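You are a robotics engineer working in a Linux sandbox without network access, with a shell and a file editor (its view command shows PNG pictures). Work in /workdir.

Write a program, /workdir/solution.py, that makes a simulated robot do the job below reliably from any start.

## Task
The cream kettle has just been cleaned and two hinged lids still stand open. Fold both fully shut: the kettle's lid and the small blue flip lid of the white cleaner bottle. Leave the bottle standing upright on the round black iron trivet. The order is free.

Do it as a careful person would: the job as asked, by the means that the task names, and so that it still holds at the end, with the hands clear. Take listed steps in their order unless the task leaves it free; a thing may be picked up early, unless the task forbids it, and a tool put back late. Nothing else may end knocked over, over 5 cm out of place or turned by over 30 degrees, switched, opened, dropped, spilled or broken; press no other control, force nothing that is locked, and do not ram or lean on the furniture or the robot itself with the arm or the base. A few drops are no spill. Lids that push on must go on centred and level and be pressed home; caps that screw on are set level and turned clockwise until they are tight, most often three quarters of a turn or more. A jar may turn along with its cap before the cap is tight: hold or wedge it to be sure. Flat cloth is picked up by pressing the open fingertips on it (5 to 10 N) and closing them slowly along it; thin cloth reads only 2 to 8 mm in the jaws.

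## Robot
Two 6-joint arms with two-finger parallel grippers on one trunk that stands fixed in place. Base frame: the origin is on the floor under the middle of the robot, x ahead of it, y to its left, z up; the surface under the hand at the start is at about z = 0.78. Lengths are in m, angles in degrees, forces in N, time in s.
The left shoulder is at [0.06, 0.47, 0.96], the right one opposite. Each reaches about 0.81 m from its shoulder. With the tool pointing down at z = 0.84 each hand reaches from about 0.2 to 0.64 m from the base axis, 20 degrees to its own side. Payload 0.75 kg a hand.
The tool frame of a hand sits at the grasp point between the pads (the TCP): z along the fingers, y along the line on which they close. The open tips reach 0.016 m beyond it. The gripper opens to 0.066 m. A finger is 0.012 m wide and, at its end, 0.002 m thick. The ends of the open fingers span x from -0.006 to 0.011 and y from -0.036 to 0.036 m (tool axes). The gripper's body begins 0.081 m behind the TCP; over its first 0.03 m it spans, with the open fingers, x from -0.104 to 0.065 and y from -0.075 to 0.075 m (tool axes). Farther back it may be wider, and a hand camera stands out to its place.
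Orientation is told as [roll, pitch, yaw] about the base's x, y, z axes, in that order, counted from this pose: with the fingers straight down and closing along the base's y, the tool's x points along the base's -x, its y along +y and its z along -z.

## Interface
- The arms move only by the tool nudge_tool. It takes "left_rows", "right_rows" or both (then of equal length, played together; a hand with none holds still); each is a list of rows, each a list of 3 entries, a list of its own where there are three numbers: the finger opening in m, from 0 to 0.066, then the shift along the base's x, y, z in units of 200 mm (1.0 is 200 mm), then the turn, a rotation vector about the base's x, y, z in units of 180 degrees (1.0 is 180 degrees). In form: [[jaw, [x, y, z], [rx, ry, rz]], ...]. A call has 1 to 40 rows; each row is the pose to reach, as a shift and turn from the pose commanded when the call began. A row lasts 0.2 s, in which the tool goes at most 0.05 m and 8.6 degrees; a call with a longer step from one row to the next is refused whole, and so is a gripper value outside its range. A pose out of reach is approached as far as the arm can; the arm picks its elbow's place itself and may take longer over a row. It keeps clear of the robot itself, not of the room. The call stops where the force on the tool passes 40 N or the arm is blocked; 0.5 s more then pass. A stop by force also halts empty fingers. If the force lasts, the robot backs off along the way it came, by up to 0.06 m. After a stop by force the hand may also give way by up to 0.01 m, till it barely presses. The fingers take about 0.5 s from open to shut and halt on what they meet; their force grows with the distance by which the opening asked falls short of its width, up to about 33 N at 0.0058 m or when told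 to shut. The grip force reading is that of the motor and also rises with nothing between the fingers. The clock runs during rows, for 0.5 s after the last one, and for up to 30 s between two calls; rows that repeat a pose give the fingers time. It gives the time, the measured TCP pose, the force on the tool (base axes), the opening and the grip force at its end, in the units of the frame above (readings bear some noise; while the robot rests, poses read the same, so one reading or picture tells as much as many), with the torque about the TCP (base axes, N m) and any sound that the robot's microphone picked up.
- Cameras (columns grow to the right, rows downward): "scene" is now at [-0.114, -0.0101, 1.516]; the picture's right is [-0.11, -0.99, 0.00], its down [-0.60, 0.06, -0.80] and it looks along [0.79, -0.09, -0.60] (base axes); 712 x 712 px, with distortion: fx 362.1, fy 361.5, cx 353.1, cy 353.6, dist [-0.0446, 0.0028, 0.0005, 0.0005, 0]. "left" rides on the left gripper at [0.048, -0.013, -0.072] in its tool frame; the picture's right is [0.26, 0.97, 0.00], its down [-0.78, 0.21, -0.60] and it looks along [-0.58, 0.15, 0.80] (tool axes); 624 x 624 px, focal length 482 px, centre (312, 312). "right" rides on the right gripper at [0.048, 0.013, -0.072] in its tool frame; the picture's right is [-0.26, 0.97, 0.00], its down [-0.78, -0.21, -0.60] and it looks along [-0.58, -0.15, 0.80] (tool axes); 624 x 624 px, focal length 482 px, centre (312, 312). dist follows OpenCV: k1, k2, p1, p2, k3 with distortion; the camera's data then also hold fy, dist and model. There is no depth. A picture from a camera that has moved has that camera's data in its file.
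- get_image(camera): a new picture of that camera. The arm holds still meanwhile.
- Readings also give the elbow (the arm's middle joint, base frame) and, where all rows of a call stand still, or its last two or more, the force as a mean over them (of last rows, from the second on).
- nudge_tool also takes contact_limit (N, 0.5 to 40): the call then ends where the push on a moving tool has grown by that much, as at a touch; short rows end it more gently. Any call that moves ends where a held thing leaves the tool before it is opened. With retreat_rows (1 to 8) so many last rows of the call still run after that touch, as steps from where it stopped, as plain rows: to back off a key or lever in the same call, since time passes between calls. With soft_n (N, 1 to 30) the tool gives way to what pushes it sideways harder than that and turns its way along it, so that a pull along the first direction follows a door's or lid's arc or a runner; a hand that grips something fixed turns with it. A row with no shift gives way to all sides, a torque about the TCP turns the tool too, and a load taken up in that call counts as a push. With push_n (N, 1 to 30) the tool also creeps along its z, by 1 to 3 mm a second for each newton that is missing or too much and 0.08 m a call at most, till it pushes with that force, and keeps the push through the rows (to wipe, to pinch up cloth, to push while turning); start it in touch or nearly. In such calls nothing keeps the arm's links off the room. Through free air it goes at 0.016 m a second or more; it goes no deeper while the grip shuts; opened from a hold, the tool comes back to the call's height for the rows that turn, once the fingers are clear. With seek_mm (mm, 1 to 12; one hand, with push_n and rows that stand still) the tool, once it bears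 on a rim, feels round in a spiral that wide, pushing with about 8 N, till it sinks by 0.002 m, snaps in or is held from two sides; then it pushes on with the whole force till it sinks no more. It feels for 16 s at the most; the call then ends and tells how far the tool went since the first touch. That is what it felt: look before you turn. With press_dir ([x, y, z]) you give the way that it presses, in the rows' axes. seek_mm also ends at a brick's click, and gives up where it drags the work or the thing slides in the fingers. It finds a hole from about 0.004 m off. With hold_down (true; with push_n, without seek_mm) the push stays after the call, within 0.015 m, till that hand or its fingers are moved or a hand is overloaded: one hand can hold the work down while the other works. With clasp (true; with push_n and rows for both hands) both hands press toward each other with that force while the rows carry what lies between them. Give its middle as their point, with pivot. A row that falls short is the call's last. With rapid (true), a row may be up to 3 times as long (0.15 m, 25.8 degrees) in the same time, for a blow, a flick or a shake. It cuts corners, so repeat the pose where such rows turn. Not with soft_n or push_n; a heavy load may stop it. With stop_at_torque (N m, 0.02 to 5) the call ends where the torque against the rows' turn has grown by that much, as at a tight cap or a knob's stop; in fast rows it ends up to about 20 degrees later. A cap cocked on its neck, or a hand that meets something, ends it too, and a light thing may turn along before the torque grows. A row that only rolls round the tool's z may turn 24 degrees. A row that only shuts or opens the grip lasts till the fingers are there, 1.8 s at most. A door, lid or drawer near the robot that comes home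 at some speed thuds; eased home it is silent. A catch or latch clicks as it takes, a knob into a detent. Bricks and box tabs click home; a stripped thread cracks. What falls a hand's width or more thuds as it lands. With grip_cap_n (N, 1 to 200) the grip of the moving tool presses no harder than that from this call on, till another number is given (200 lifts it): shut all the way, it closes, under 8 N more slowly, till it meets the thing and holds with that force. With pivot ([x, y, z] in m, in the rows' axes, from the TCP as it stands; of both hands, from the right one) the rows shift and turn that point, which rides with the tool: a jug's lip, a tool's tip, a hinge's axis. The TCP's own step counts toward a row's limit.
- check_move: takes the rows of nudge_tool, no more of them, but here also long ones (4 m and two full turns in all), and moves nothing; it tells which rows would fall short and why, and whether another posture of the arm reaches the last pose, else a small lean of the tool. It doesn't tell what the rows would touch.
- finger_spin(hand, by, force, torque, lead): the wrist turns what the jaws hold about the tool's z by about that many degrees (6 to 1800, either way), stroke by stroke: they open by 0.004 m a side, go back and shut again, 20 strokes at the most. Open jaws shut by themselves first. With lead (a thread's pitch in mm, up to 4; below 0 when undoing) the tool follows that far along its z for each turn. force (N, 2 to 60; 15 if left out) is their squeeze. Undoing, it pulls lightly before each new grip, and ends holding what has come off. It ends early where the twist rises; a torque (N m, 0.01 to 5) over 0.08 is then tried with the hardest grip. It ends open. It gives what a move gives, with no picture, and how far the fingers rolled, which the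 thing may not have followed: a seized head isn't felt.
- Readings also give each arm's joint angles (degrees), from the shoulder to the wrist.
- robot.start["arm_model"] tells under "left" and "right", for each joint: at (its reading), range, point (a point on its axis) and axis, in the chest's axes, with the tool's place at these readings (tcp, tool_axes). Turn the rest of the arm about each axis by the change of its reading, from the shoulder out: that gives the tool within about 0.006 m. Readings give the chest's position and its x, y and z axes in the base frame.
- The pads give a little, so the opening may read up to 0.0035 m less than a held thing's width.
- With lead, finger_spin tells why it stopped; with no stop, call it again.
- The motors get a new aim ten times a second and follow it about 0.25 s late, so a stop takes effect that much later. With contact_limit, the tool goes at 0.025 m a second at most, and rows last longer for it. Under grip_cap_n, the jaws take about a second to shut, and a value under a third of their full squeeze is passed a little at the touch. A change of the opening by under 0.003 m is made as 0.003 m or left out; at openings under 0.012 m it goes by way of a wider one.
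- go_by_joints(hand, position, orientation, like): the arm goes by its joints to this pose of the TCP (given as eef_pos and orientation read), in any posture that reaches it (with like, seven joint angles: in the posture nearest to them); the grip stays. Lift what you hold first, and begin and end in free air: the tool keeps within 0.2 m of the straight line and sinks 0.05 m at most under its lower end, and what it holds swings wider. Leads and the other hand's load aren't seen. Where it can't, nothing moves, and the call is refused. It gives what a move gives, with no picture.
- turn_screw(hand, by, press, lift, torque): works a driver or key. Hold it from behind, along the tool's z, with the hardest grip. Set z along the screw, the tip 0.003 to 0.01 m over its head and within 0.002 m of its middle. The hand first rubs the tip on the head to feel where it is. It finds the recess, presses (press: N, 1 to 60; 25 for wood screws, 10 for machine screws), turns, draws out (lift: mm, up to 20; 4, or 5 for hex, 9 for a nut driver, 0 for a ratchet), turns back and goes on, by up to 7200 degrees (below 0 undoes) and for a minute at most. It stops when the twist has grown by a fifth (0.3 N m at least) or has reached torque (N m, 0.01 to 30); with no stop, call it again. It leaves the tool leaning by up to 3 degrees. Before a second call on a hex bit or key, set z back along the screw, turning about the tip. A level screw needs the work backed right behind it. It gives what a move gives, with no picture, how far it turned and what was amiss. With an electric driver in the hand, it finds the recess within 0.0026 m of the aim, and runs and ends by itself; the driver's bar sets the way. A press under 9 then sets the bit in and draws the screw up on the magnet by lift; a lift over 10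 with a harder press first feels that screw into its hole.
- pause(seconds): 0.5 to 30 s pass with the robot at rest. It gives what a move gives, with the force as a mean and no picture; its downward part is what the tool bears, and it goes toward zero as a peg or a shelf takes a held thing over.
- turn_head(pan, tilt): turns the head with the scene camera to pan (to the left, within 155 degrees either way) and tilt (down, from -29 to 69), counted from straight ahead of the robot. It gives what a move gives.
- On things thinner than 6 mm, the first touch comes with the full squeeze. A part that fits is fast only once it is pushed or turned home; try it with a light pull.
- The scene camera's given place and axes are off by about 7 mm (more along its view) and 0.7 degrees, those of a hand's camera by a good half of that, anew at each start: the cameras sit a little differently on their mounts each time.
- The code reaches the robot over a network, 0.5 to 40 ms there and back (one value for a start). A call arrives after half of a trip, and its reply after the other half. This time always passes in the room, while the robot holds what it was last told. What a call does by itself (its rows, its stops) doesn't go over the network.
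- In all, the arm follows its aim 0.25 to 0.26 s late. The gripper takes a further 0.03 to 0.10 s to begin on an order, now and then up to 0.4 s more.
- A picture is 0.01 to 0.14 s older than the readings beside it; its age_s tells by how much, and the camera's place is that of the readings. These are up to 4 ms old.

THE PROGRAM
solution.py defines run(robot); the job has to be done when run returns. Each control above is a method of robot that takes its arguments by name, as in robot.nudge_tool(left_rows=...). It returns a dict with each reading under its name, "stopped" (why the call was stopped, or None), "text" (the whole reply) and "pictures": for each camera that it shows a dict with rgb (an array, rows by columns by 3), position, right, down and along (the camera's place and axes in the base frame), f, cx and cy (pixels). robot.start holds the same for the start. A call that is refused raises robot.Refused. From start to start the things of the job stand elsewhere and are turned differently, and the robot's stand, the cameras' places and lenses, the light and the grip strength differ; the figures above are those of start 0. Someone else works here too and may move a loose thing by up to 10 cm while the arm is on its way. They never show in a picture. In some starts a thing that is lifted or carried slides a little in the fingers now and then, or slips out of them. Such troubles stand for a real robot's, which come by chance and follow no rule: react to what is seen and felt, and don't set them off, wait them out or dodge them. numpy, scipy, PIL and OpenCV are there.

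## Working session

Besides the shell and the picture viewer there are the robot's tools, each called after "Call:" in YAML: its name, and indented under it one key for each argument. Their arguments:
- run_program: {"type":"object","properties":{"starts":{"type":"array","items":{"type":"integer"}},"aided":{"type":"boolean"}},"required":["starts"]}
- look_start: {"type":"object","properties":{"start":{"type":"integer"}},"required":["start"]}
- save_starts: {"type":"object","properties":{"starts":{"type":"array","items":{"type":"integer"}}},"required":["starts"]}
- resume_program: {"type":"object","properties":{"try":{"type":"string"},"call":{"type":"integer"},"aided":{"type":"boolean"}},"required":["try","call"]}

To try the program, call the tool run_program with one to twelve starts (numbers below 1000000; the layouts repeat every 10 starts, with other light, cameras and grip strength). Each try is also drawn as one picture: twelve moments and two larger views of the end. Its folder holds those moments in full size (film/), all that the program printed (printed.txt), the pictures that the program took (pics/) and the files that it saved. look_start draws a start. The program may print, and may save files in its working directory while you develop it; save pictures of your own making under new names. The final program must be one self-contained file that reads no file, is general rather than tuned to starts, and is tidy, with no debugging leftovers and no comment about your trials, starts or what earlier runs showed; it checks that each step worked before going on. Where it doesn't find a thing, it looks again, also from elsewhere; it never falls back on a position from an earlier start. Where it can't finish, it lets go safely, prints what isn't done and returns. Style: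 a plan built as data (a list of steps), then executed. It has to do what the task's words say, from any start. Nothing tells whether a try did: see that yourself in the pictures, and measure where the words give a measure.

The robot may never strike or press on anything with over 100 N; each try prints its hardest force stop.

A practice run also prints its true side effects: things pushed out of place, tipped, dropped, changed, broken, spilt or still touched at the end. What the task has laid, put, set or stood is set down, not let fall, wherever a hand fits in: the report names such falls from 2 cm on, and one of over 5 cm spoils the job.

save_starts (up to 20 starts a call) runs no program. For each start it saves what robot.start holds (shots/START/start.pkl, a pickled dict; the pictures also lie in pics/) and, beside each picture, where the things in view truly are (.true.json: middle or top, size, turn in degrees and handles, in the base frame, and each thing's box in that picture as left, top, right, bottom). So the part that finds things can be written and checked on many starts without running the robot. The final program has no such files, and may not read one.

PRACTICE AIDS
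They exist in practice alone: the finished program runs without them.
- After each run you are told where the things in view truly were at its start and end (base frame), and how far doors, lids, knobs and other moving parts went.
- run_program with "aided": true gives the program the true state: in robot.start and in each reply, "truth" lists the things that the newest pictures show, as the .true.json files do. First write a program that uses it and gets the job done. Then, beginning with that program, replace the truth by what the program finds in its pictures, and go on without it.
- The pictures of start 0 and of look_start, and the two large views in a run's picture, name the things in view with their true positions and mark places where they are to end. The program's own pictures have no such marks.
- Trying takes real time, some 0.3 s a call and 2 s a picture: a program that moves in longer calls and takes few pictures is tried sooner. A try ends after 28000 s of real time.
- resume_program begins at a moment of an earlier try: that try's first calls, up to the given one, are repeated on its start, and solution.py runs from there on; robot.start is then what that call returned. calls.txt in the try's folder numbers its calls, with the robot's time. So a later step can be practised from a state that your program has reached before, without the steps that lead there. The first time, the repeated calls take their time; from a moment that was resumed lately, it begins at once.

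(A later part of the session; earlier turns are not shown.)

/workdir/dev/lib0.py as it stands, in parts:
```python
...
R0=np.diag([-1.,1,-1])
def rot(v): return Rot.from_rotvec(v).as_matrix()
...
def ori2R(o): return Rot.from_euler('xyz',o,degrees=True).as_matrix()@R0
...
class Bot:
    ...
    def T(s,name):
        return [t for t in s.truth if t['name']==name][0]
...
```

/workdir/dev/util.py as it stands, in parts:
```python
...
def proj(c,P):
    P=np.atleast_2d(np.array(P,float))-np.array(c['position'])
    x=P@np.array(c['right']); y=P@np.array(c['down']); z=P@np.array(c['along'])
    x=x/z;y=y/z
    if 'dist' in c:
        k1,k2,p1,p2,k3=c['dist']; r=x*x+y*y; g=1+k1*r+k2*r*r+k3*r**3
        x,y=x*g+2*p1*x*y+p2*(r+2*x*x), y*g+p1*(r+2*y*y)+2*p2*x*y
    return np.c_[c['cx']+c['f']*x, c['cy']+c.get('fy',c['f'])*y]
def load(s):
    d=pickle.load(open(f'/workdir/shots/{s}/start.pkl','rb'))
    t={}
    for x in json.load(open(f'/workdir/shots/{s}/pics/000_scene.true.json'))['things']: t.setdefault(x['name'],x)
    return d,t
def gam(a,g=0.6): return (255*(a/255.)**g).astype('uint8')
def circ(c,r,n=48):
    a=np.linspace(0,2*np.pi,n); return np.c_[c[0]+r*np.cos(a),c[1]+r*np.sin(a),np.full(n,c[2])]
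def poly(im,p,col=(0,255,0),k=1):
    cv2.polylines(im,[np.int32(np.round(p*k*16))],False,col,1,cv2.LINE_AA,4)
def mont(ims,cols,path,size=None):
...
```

```bash
cd /workdir/runs/002_start0; ls . pics | head -80; head -c 4500 printed.txt; head -20 calls.txt | cut -c1-200
```

```text
.:
calls.txt
film
film.png
log.pkl
pics
printed.txt
solution.py

pics:
000_left.json
000_left.png
000_right.json
000_right.png
000_scene.json
000_scene.png
002_right.json
002_right.png
004_scene.json
004_scene.png
006_right.json
006_right.png
007_scene.json
007_scene.png
009_right.json
009_right.png
010_scene.json
010_scene.png
012_right.json
012_right.png
013_scene.json
013_scene.png
015_right.json
015_right.png
016_scene.json
016_scene.png
018_right.json
018_right.png
019_scene.json
019_scene.png
021_right.json
021_right.png
022_scene.json
022_scene.png
024_right.json
024_right.png
025_scene.json
025_scene.png
027_right.json
027_right.png
028_scene.json
028_scene.png
030_right.json
030_right.png
031_scene.json
031_scene.png
033_right.json
033_right.png
034_scene.json
034_scene.png
036_left.json
036_left.png
038_left.json
038_left.png
041_left.json
041_left.png
043_left.json
043_left.png
045_left.json
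045_left.png
048_left.json
048_left.png
time: 1.6
left_eef_pos: [0.2691, 0.6398, 1.1569]
left_orientation: [-0.9, 1.2, 0.1]
left_force: [-0.9, 0.5, -0.5]
left_torque: [0.09, -0.18, -0.01]
left_opening: 0.0661
left_finger_force: 0.0
left_joint angles: [-39.1, -13.3, 0.0, 85.7, -0.1, 109.2, -39.1]
left_elbow: [0.0508, 0.463, 1.266]
right_eef_pos: [0.3003, -0.2974, 1.1496]
right_orientation: [0.3, 0.8, 19.8]
right_force: [8.6, 7.0, 9.3]
right_torque: [-0.13, 0.34, -0.02]
right_opening: 0.0661
right_finger_force: 0.2
right_joint angles: [35.3, -9.3, 0.0, 83.1, 0.6, 106.9, 15.6]
right_elbow: [0.0681, -0.4639, 1.2662]
right joints allow a turn about the tool's z of: [160.0, -190.0]
chest position: [0.0001, -0.0001, 0.9599]
chest axes: [[1.0, 0.0, 0.0], [0.0, 1.0, 0.0], [0.0, 0.0, 1.0]]
head pan, tilt: [-6.2, 36.9]
dict_keys(['stopped', 'text', 'time', 'left_eef_pos', 'left_orientation', 'left_force', 'left_torque', 'left_opening', 'left_finger_force', 'left_joint angles', 'left_elbow', 'right_eef_pos', 'right_orientation', 'right_force', 'right_torque', 'right_opening', 'right_finger_force', 'right_joint angles', 'right_elbow', "right joints allow a turn about the tool's z of", 'chest position', 'chest axes', 'head pan, tilt', 'truth', 'pictures']) []
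taken
dict_keys(['stopped', 'text', 'taken', 'truth', 'pictures'])
time: 2.8
left_eef_pos: [0.2691, 0.6398, 1.1569]
left_orientation: [-0.9, 1.2, 0.1]
left_force: [-0.3, 0.0, -0.1]
left_torque: [0.08, -0.18, -0.03]
left_opening: 0.0661
left_finger_force: 0.1
left_joint angles: [-39.1, -13.3, 0.0, 85.7, -0.1, 109.2, -39.1]
left_elbow: [0.0508, 0.463, 1.266]
right_eef_pos: [0.3005, -0.2983, 1.149]
right_orientation: [0.3, 0.8, 19.8]
right_force: [10.1, 7.8, 9.2]
right_torque: [-0.19, 0.34, 0.0]
right_opening: 0.0661
right_finger_force: 0.1
right_joint angles: [35.2, -9.4, 0.0, 83.3, 0.6, 106.8, 15.5]
right_elbow: [0.0681, -0.4639, 1.2662]
chest position: [0.0001, -0.0001, 0.9599]
chest axes: [[1.0, 0.0, 0.0], [0.0, 1.0, 0.0], [0.0, 0.0, 1.0]]
head pan, tilt: [0.0, 48.1]
[]
(array([ 0.3 , -0.3 ,  1.15]), array([ 0. ,  0. , 35.3])) right 3.9 [0.3002, -0.3004, 1.1496] [0.4, 0.2, 35.4] F [10.7, 8.0, 10.1] q [35.0, -10.0, 0.0, 83.8, 0.4, 106.4, -0.3] open 0.0661 None
(array([ 0.3 , -0.3 ,  1.15]), array([  0. ,   0. , -24.7])) right 6.2 [0.2995, -0.302, 1.15] [-1.1, -0.8, -24.1] F [2.6, 1.8, -1.3] q [35.8, -10.0, 0.0, 83.8, -1.2, 106.8, 59.5] open 0.0661 None
(array([ 0.3 , -0.3 ,  1.15]), array([ 17.5,   9.8, -83.2])) right 8.8 [0.3011, -0.2998, 1.1517] [17.4, 8.5, -83.9] F [8.7, 5.1, 8.9] q [36.3, -22.5, 0.0, 97.0, -1.7, 86.3, 121.3] open 0.0661 None
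(array([ 0.35, -0.3 ,  1.15]), array([   9.9,   44.1, -135.6])) right 11.2 [0.3495, -0.3011, 1.1488] [10.4, 43.3, -136.0] F [9.2, 3.4, 6.1] q [31.2, -30.6, 0.0, 112.3, -1.8, 53.9, 171.7] open 0.0661 None
(array([ 0.4 , -0.2 ,  1.15]), array([   9.9,   44.1, -127.5])) right 12.5 [0.3963, -0.2043, 1.1507] [10.0, 44.6, -128.0] F [-8.0, -6.8, -6.4] q [38.5, -13.6, 0.0, 98.8, -0.5, 49.4, 170.7] open 0.0661 None
(array([ 0.42, -0.05,  1.15]), array([  11.7,   49. , -115.3])) right 14.3 [0.421, -0.0489, 1.1483] [11.7, 48.7, -115.2] F [-9.3, -11.1, -6.5] q [49.4, 8.6, 0.0, 75.7, 0.0, 45.9, 169.9] open 0.0661 None
(array([ 0.42, -0.05,  1.05]), array([  16.7,   58.5, -111.2])) right 15.7 [0.4217, -0.0463, 1.0446] [16.2, 57.8, -111.6] F [7.5, 7.2, 2.3] q [49.5, 8.5, 0.0, 101.2, -0.3, 11.1, 170.3] open 0.0661 None
(array([ 0.35, -0.1 ,  1.05]), array([ 44.6,  75.9, -82.7])) right 16.8 [0.3516, -0.0985, 1.0489] [44.4, 75.4, -82.6] F [9.0, 10.0, -3.3] q [51.7, -4.6, 0.0, 131.2, -0.7, -26.3, 170.2] open 0.0661 None
(array([ 0.35, -0.3 ,  1.1 ]), array([ 60. ,  -0. , -59.6])) right 18.2 [0.3478, -0.1603, 1.0689] [59.1, 52.7, -65.6] F [8.7, 9.4, -0.7] q [44.9, -17.9, 0.0, 134.2, -30.0, -9.4, 175.0] open 0.0661 None
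(array([ 0.35, -0.3 ,  1.1 ]), array([  0. , -30. ,  30.4])) right 19.0 [0.3465, -0.1615, 1.0677] [59.5, 51.9, -65.1] F [9.5, 8.9, -1.5] q [44.9, -18.2, 0.0, 134.5, -30.3, -9.3, 174.4] open 0.0661 None
(array([0.3, 0.3, 1.2]), array([  0. ,   0. , -35.3])) left 21.9 [0.2994, 0.3018, 1.1986] [0.4, -0.1, -35.0] F [-9.9, 7.9, -15.1] q [35.4, -6.8, 0.0, 70.4, -0.4, 116.4, 0.1] open 0.0661 None
(array([0.33, 0.2 , 1.2 ]), array([  0.,   0., -45.])) left 23.4 [0.3311, 0.1988, 1.2001] [0.2, 0.1, -44.7] F [-14.2, 14.2, -20.6] q [45.1, 14.5, 0.0, 42.2, -0.2, 123.4, 0.2] open 0.0661 None
(array([0.35, 0.3 , 1.2 ]), array([-20. ,  -0. ,  59.6])) left 27.1 [0.3528, 0.295, 1.1963] [-18.6, -01 1.6 s nudge_tool
2 1.6 s get_image
3 2.8 s turn_head
4 2.8 s get_image
5 3.9 s nudge_tool
6 3.9 s get_image
7 3.9 s get_image
8 6.2 s nudge_tool
9 6.3 s get_image
10 6.3 s get_image
11 8.8 s nudge_tool
12 8.8 s get_image
13 8.8 s get_image
14 11.2 s nudge_tool
15 11.2 s get_image
16 11.2 s get_image
17 12.5 s nudge_tool
18 12.6 s get_image
19 12.6 s get_image
20 14.3 s nudge_tool
```

View /workdir/runs/002_start0/film.png

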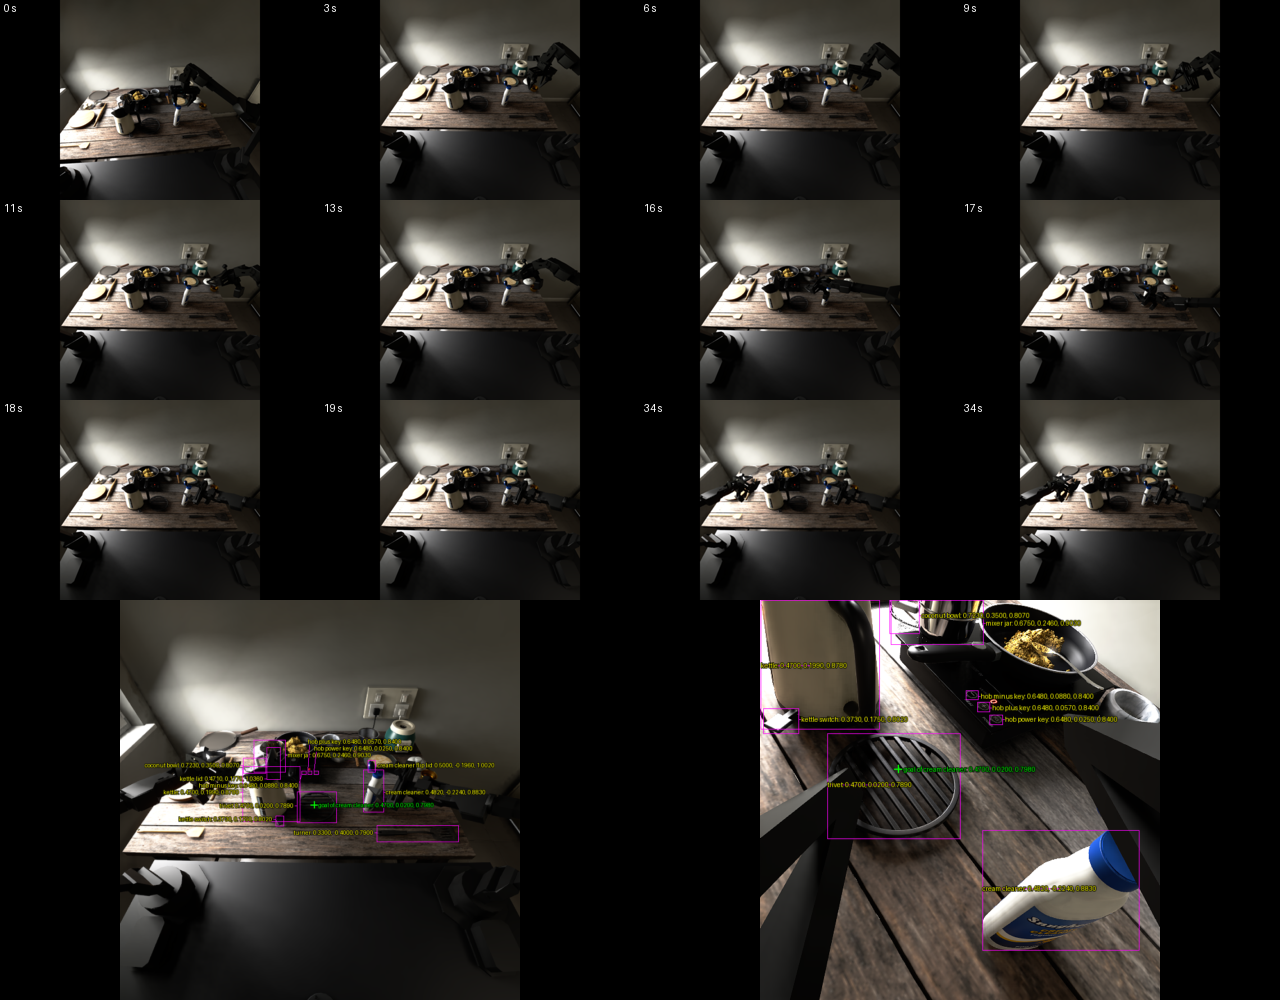

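```bash
cd /workdir/dev; cat > t2.py <<'E'
from util import *
L=pickle.load(open('../runs/002_start0/log.pkl','rb'))
R=[gam(s['pictures'][c]['rgb'],0.7) for t,c,s in L if c=='right']
Lf=[gam(s['pictures'][c]['rgb'],0.7) for t,c,s in L if c=='left']
mont(R[:8],4,'../m0.png',(460,460)); mont(Lf,3,'../m1.png',(560,560))
S=[gam(s['pictures'][c]['rgb'][170:470,330:710],0.45) for t,c,s in L if c=='scene']
mont([cv2.resize(S[i],None,fx=1.6,fy=1.6) for i in (1,2,4,6,7,8)],3,'../m2.png')
for x in L[-1][2]['truth']:
    if 'kettle' in x['name']: print(x)
E
python3 t2.py
```

```text
{'name': 'kettle lid', 'centre': [0.471, 0.177, 1.036], 'handles': [[0.47, 0.156, 1.056]], 'moves': 'turns', 'axis': [1.0, 0.0, 0.0], 'pivot': [0.47, 0.168, 0.979], 'now': 82.0, 'shut_open': [0.0, 82.0]}
{'name': 'kettle', 'centre': [0.47, 0.199, 0.878], 'size': [0.219, 0.156, 0.196], 'yaw': -90.0, 'tilt': 0, 'foot_top_z': [0.78, 0.976], 'handles': [[0.47, 0.105, 0.893]]}
{'name': 'kettle switch', 'centre': [0.373, 0.175, 0.802], 'handles': [[0.369, 0.172, 0.806]], 'moves': 'turns', 'axis': [0.5, -0.87, 0.0], 'pivot': [0.407, 0.194, 0.802], 'now': 0.0, 'shut_open': [0.0, 14.0]}
```

View /workdir/m0.png

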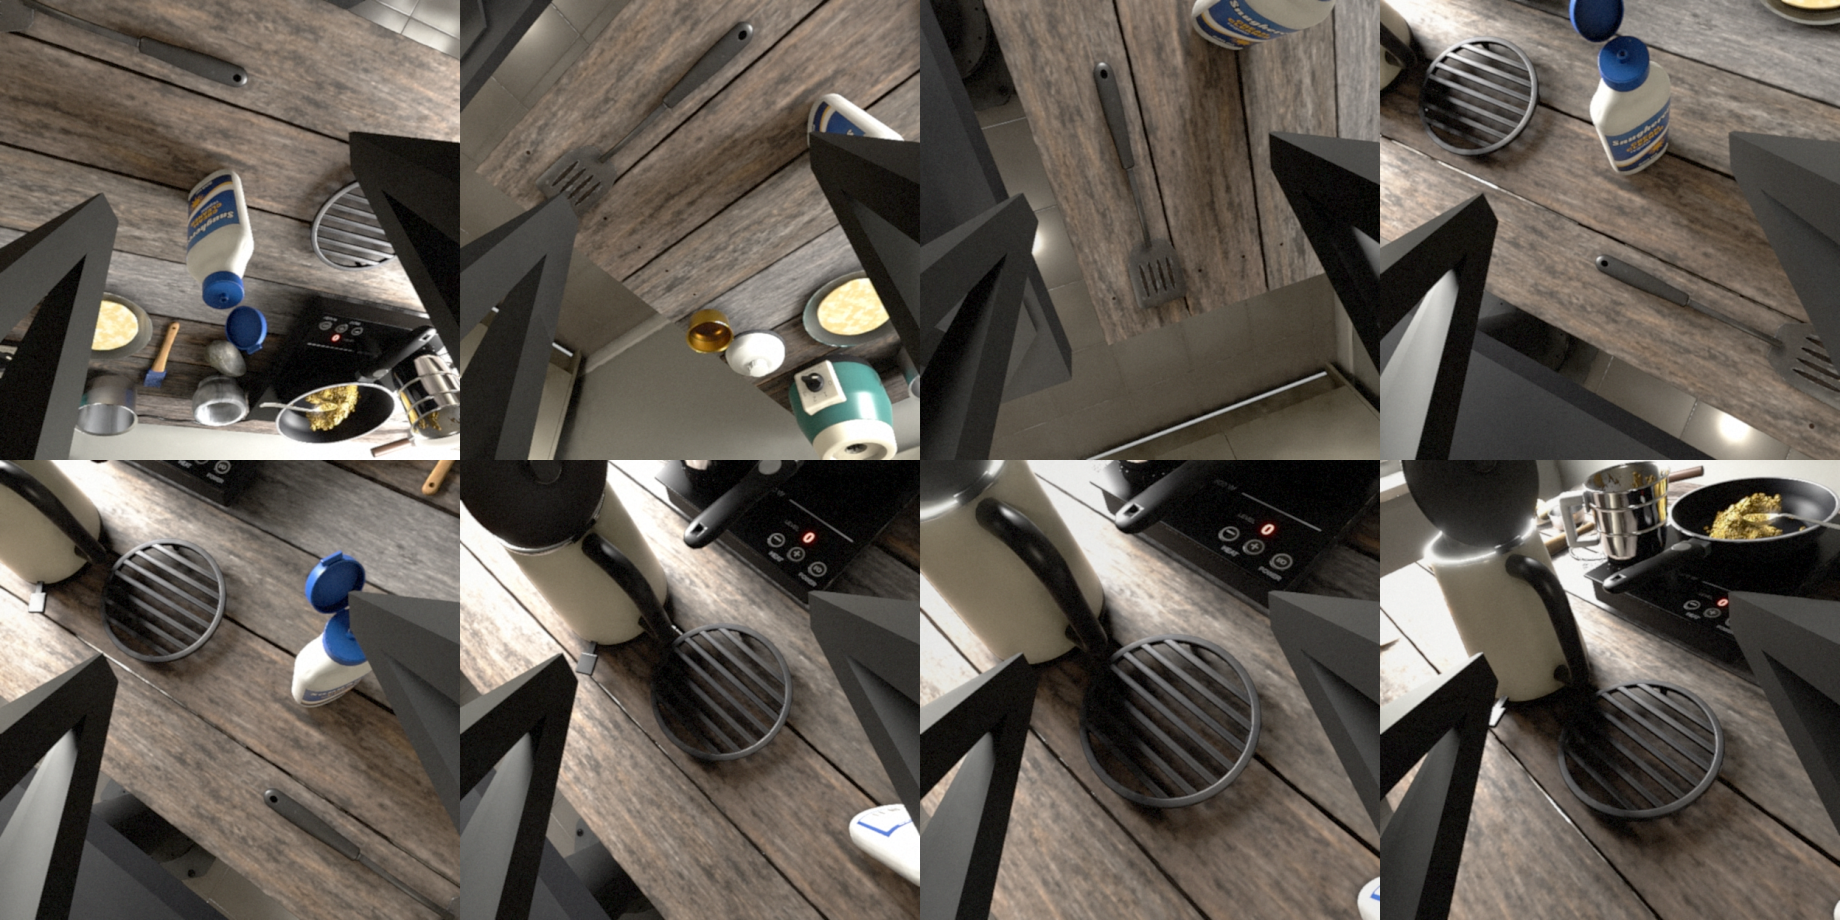

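View /workdir/m1.png

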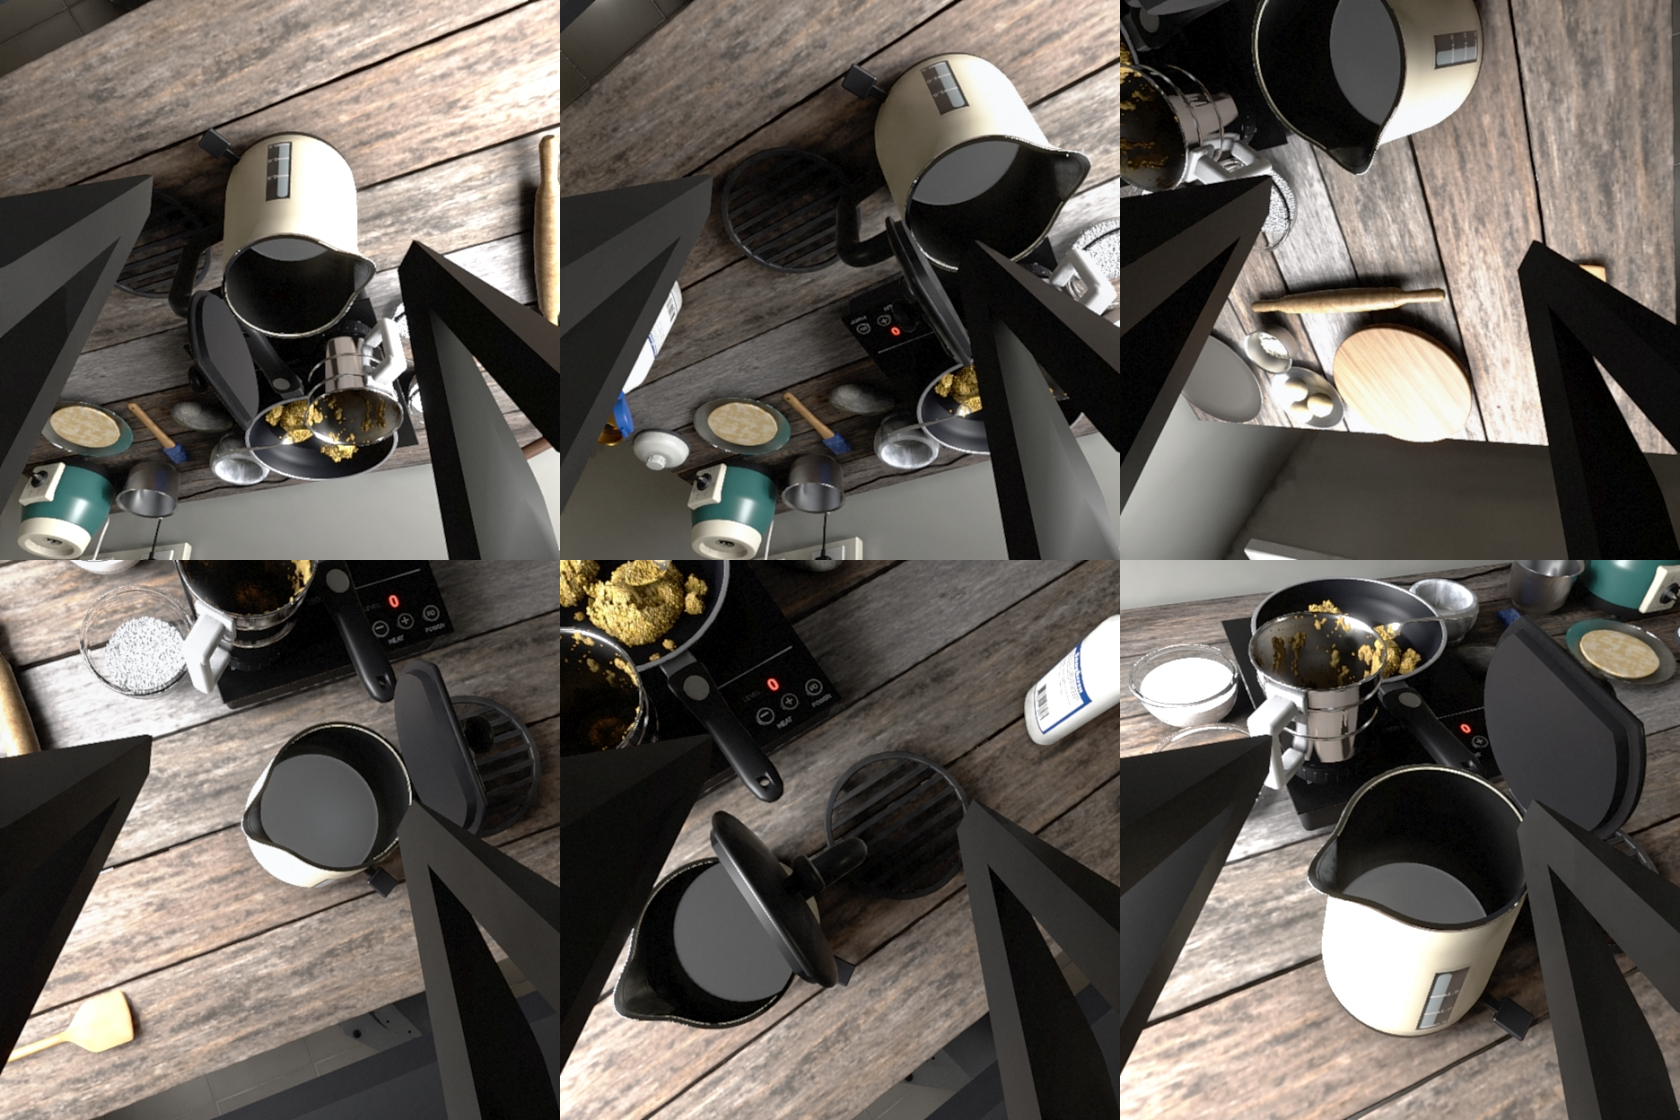

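View /workdir/m2.png

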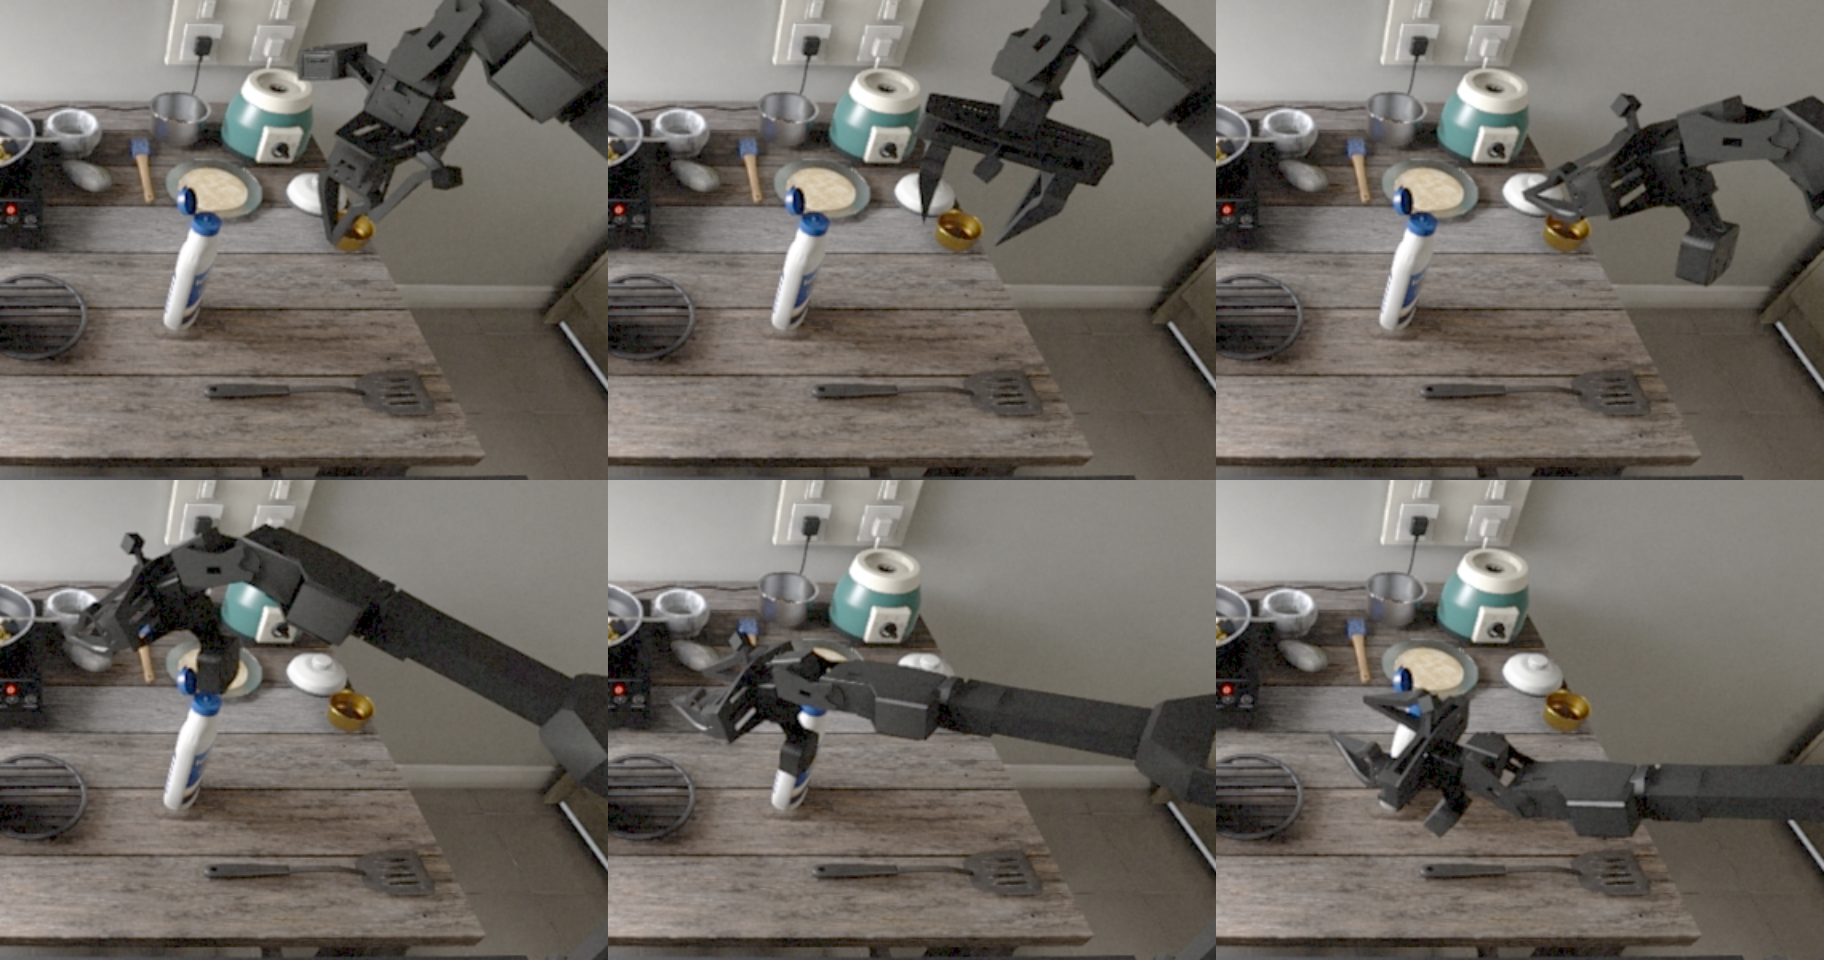

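```bash
cd /workdir/dev; cat > reg.py <<'E'
from util import *
from lib0 import rot,rvec,ori2R
from scipy.optimize import least_squares
ZT=0.78
def camR(c):
    R=np.array([c['right'],c['down'],c['along']],float).T
    u,s,vt=np.linalg.svd(R); return u@vt
def rays(c,uv):
    K=np.array([[c['f'],0,c['cx']],[0,c.get('fy',c['f']),c['cy']],[0,0,1.]])
    xy=cv2.undistortPoints(np.asarray(uv,float).reshape(-1,1,2),K,np.array(c.get('dist',np.zeros(5)),float)).reshape(-1,2)
    return np.c_[xy,np.ones(len(xy))]
X0,X1,Y0,Y1=0.15,0.95,-0.7,0.9
def ortho(c,res):
    xs=np.arange(X0,X1,res); ys=np.arange(Y0,Y1,res)
    X,Y=np.meshgrid(xs,ys,indexing='ij')
    P=np.c_[X.ravel(),Y.ravel(),np.full(X.size,ZT)]
    uv=proj(c,P).astype('float32'); z=(P-c['position'])@c['along']
    uv[z<0.05]=-10
    g=cv2.cvtColor(c['rgb'],cv2.COLOR_RGB2GRAY).astype('float32')
    g=np.log(g+8)
    m=cv2.remap(g,uv.reshape(*X.shape,2),None,cv2.INTER_CUBIC,borderValue=0)
    h,w=g.shape
    ok=((uv[:,0]>2)&(uv[:,0]<w-3)&(uv[:,1]>2)&(uv[:,1]<h-3)).reshape(X.shape)
    okf=ok.astype('float32'); m*=okf
    s=0.02/res
    bl=lambda a,s: cv2.GaussianBlur(a,(0,0),s)
    m=(m-bl(m,s)/(bl(okf,s)+1e-6))*okf
    m=bl(m,0.0012/res)
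    m=np.clip(128+m*300,0,255).astype('uint8')
    return m,ok
sift=cv2.SIFT_create(4000,contrastThreshold=0.02,edgeThreshold=15,enable_precise_upscale=True)
def feats(c,res=0.0015):
    m,ok=ortho(c,res)
    k=sift.detect(m,cv2.erode(ok.astype('uint8'),np.ones((9,9))))
    k=list({(round(a.pt[0],1),round(a.pt[1],1)):a for a in k}.values())
    for a in k: a.angle=0
    k,d=sift.compute(m,k)
    p=np.array([a.pt for a in k]); P=np.c_[X0+p[:,1]*res,Y0+p[:,0]*res,np.full(len(p),ZT)]
    d=np.sqrt(d/(d.sum(1,keepdims=True)+1e-6))
    return dict(P=P,d=d,ray=rays(c,proj(c,P)),m=m)
def match(a,b,gate=0.1):
    S=a['d']@b['d'].T
    D=np.hypot(a['P'][:,0,None]-b['P'][:,0],a['P'][:,1,None]-b['P'][:,1])
    S[D>gate]=0
    j=S.argmax(1); i=np.arange(len(j)); best=S[i,j]; mut=S.argmax(0)[j]==i
    S[i,j]=0; sec=S.max(1)
    ok=mut&(np.sqrt(np.maximum(2-2*best,0))<0.9*np.sqrt(2-2*sec))&(best>0.7)
    i,j=i[ok],j[ok]
    if len(i)<10: return i[:0],j[:0]
    H,inl=cv2.findHomography(a['P'][i,:2]*1000,b['P'][j,:2]*1000,cv2.RANSAC,2.5,maxIters=3000)
    if H is None: return i[:0],j[:0]
    inl=inl.ravel()>0
    return i[inl],j[inl]
if __name__=='__main__':
    import time
    L=pickle.load(open('../runs/002_start0/log.pkl','rb'))
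    L=[L[0]]+[l for l in L if l[1]!='scene']
    t=time.time(); F=[feats(s['pictures'][c]) for t_,c,s in L]; print(time.time()-t,[len(f['P']) for f in F])
    for a in range(len(F)): print(' '.join('%4d'%(len(match(F[a],F[b])[0]) if b>a else 0) for b in range(len(F))))
    mont([F[i]['m'] for i in (0,1,5,11)],2,'../m0.png',(900,450))
E
python3 reg.py
```

```text
4.866963863372803 [3440, 3292, 3011, 2576, 2752, 2810, 2713, 1703, 3279, 3239, 3255, 3334, 3347, 3058, 2988, 3219, 2636]
   0  308  413  329  294  332  230   73   56  125  136  321  292  192  249  280   70
   0    0  405  400  493  508  197   99  121  267  285   82  208    6   49  226   16
   0    0    0 1013  689  416  126   60   54  150  172    6   79    0    0  205   13
   0    0    0    0  791  463   51    0    0  112  129    5   84    0    0  170   10
   0    0    0    0    0  824  287  171  201  331  349   86  264    0   59  452   36
   0    0    0    0    0    0  478  305  262  506  526  266  403    0  195  551   20
   0    0    0    0    0    0    0  455  321  328  335  187  318   50   91  361   22
   0    0    0    0    0    0    0    0  305  236  241   83  149    6   32  169   22
   0    0    0    0    0    0    0    0    0  359  348   62  138    7   62  156   20
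   0    0    0    0    0    0    0    0    0    0  969  127  221    6  174  390   17
   0    0    0    0    0    0    0    0    0    0    0  148  243    7  192  420   17
   0    0    0    0    0    0    0    0    0    0    0    0  769  454  560  565  325
   0    0    0    0    0    0    0    0    0    0    0    0    0  136  281  616  207
   0    0    0    0    0    0    0    0    0    0    0    0    0    0  566  135  188
   0    0    0    0    0    0    0    0    0    0    0    0    0    0    0  443  315
   0    0    0    0    0    0    0    0    0    0    0    0    0    0    0    0   79
   0    0    0    0    0    0    0    0    0    0    0    0    0    0    0    0    0
```

View /workdir/m0.png

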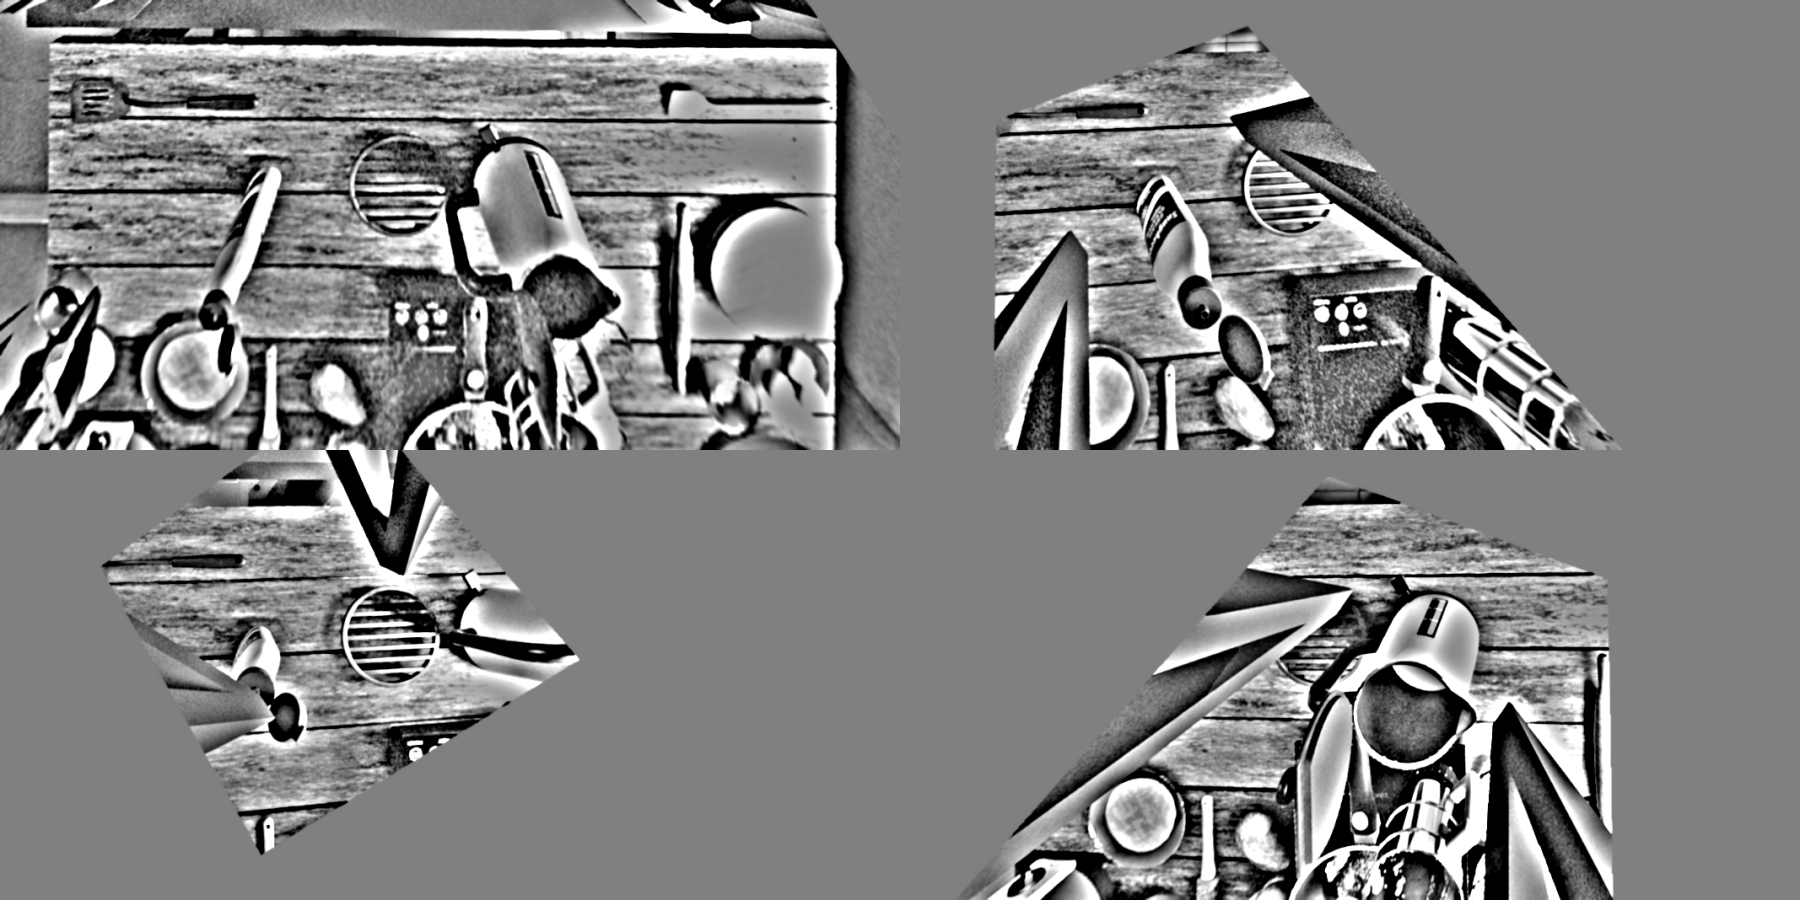

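```bash
cd /workdir/dev; cat > ba.py <<'E'
from reg import *
import sys
def hit(p,R,ray,z=ZT):
    d=ray@R.T; return p+d*((z-p[2])/d[:,2])[:,None]
def solve(C,kinds,F,verbose=True):
    n=len(C); M=[]
    for a in range(n):
        for b in range(a+1,n):
            i,j=match(F[a],F[b])
            if len(i)>=25:
                k=np.random.default_rng(0).permutation(len(i))[:150]; M.append((a,b,F[a]['ray'][i[k]],F[b]['ray'][j[k]]))
    p0=[np.array(c['position']) for c in C]; R0=[camR(c) for c in C]
    x=np.zeros((n,6))
    def jac(k,ray):
        p=p0[k]+x[k,:3]; R=rot(x[k,3:])@R0[k]; d=ray@R.T; t=(ZT-p[2])/d[:,2]; P=p+d*t[:,None]
        A=np.zeros((len(d),2,3)); A[:,0,0]=1;A[:,1,1]=1;A[:,:,2]=-d[:,:2]/d[:,2:]
        v=P-p; S=np.zeros((len(d),3,3)); S[:,0,1]=v[:,2];S[:,0,2]=-v[:,1];S[:,1,0]=-v[:,2];S[:,1,2]=v[:,0];S[:,2,0]=v[:,1];S[:,2,1]=-v[:,0]
        return P[:,:2],np.concatenate([A,A@S],2)
    for it in range(15):
        H=np.zeros((6*n,6*n)); g=np.zeros(6*n); rs=[]
        for a,b,ra,rb in M:
            Pa,Ja=jac(a,ra); Pb,Jb=jac(b,rb); r=Pa-Pb; e=np.linalg.norm(r,axis=1); rs.append(e)
            s=0.0007 if it>4 else 0.01
            w=1/(1+(e/s)**2)/0.001**2
            J=np.concatenate([Ja,-Jb],2); idx=np.r_[6*a:6*a+6,6*b:6*b+6]
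            H[np.ix_(idx,idx)]+=np.einsum('n,nij,nik->jk',w,J,J); g[idx]+=np.einsum('n,nij,ni->j',w,J,r)
        for k in range(n):
            sg=np.r_[[0.002]*3,[np.radians(.7)]*3] if kinds[k]=='scene' else np.r_[[0.03]*3,[np.radians(10)]*3]
            H[range(6*k,6*k+6),range(6*k,6*k+6)]+=1/sg**2; g[6*k:6*k+6]+=x[k]/sg**2
        x-=np.linalg.solve(H,g).reshape(n,6)
    if verbose: print('median resid mm',np.median(np.concatenate(rs))*1000)
    return x
def fixed(c,x):
    R=rot(x[3:])@camR(c); return {**c,'position':np.array(c['position'])+x[:3],'right':R[:,0],'down':R[:,1],'along':R[:,2]}
if __name__=='__main__':
    np.set_printoptions(precision=1,suppress=True,linewidth=200)
    L=pickle.load(open('../runs/002_start0/log.pkl','rb'))
    L=[L[0]]+[l for l in L if l[1]!='scene']
    C=[s['pictures'][c] for t_,c,s in L]; kinds=[l[1] for l in L]
    F=[feats(c) for c in C]
    x=solve(C,kinds,F)
    for (t,h,s),c,xx in zip(L,C,x):
        if h=='scene': print(h,xx[:3]*1000,np.degrees(xx[3:])); continue
        p=np.array(s[h+'_eef_pos']); R=ori2R(s[h+'_orientation'])
        dt=c['position']+xx[:3]+rot(xx[3:])@(p-c['position'])-p
        print(h,'cam',xx[:3]*1000,'rot',np.degrees(xx[3:]),'rot_tool',np.degrees(R.T@xx[3:]),'tcp',dt*1000,'q',np.array(s[h+'_joint angles'])[[0,1,3,4,5,6]],'mount',R.T@(c['position']-p)*1000)
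    C2=[fixed(c,xx) for c,xx in zip(C,x)]
    pickle.dump((L,C2),open('ba2.pkl','wb'))
    ims=[]
    for c in [C2[i] for i in (0,1,4,5,7,11)]:
        im=gam(c['rgb']).copy()
        poly(im,proj(c,circ([.482,-.224,0.985],0.02))); poly(im,proj(c,circ([.47,.02,.798],0.09))); poly(im,proj(c,circ([.47,.23,.976],0.06)))
        ims.append(im[:624,:624])
    mont(ims,3,'../m0.png')
E
python3 ba.py
```

```text
median resid mm 0.428877488528281
scene [  0.7   0.3 -13.2] [0.3 0.1 0.3]
right cam [-11.6   9.3 -16.2] rot [ 3.9  1.7 -1.5] rot_tool [-4.1 -0.9  1.5] tcp [-13.1  13.  -16.2] q [ 35.  -10.   83.8   0.4 106.4  -0.3] mount [ 48.2  12.6 -71.8]
right cam [ -9.8   7.2 -13.8] rot [ 3.8  1.7 -1.4] rot_tool [-2.8  3.1  1.4] tcp [-12.7  11.1 -16.9] q [ 35.8 -10.   83.8  -1.2 106.8  59.5] mount [ 47.5  12.3 -71.8]
right cam [ -9.5   4.7 -12.8] rot [ 4.2  2.  -1.4] rot_tool [1.3 3.7 2.9] tcp [-13.1  10.3 -15.6] q [ 36.3 -22.5  97.   -1.7  86.3 121.3] mount [ 47.8  12.9 -71.8]
right cam [-10.4   1.9 -15.4] rot [ 4.9  1.8 -1.6] rot_tool [2.4 1.3 4.7] tcp [-12.7   8.9 -14.5] q [ 31.2 -30.6 112.3  -1.8  53.9 171.7] mount [ 47.7  13.2 -71.9]
right cam [ -9.9  -3.5 -15.6] rot [ 4.7  2.5 -1.9] rot_tool [2.1 1.3 5.1] tcp [-13.    3.2 -14.6] q [ 38.5 -13.6  98.8  -0.5  49.4 170.7] mount [ 48.   12.9 -72. ]
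right cam [ -7.3  -8.8 -14.8] rot [ 4.1  3.3 -1.9] rot_tool [1.7 1.3 5.2] tcp [-11.4  -3.1 -13.6] q [ 49.4   8.6  75.7   0.   45.9 169.9] mount [ 47.9  13.1 -71.9]
right cam [ -2.8 -10.9 -10.6] rot [ 4.1  3.2 -3.4] rot_tool [-0.5  0.9  6.1] tcp [-5.2 -6.5 -9.3] q [ 49.5   8.5 101.2  -0.3  11.1 170.3] mount [ 47.6  13.2 -71.9]
right cam [ 3.3 -8.4 -9.2] rot [ 3.5  3.2 -4.1] rot_tool [-3.3  0.2  5.3] tcp [ 3.6 -7.1 -7.9] q [ 51.7  -4.6 131.2  -0.7 -26.3 170.2] mount [ 48.   13.4 -72.1]
right cam [ 0.6 -5.4 -8.2] rot [ 4.3  3.1 -3.3] rot_tool [-2.   0.3  5.9] tcp [-1.2 -3.  -8.2] q [ 44.9 -17.9 134.2 -30.   -9.4 175. ] mount [ 47.7  12.7 -72.5]
right cam [ 0.5 -5.5 -7.9] rot [ 4.2  3.1 -3.3] rot_tool [-1.9  0.2  5.8] tcp [-1.3 -3.1 -8. ] q [ 44.9 -18.2 134.5 -30.3  -9.3 174.4] mount [ 47.7  13.2 -72.1]
left cam [-16.   -6.6  -9.2] rot [-2.6  0.  -1.4] rot_tool [ 2.2 -1.5  1.4] tcp [-16.5 -11.   -8.4] q [ 35.4  -6.8  70.4  -0.4 116.4   0.1] mount [ 46.9 -13.2 -71.6]
left cam [-16.6  -1.5  -9.4] rot [-2.6  0.4 -1.6] rot_tool [ 2.1 -1.6  1.6] tcp [-17.8  -5.9  -8.5] q [ 45.1  14.5  42.2  -0.2 123.4   0.2] mount [ 46.9 -12.7 -71.7]
left cam [-17.3 -14.6  -5.2] rot [-2.1 -0.3 -1.3] rot_tool [1.4 2.  0.7] tcp [-16.1 -18.   -6.3] q [ 31.2 -10.8  77.3  -0.6  94.9  89.6] mount [ 48.3 -13.1 -71.1]
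left cam [-14.7 -10.2  -3.8] rot [-1.7 -0.4 -0.9] rot_tool [-1.5  1.3 -0.2] tcp [-14.1 -13.   -3.5] q [ 24.2  -9.8  81.3  -2.2  68.9 171.5] mount [ 48.1 -11.9 -71.3]
left cam [-15.9  -3.9  -2.5] rot [-1.9  0.  -0.8] rot_tool [-1.4  1.4 -0.5] tcp [-16.1  -6.8  -2.1] q [ 37.9   6.6  66.9  -0.2  62.7 170.6] mount [ 48.1 -12.3 -71.1]
left cam [-15.7  -4.5   0.6] rot [-1.6 -0.4  0.8] rot_tool [ 0.5  1.  -1.5] tcp [-14.9  -5.9   1.6] q [ 26.9 -28.6 134.6   0.7   4.1 168.7] mount [ 47.7 -12.2 -70.7]
```

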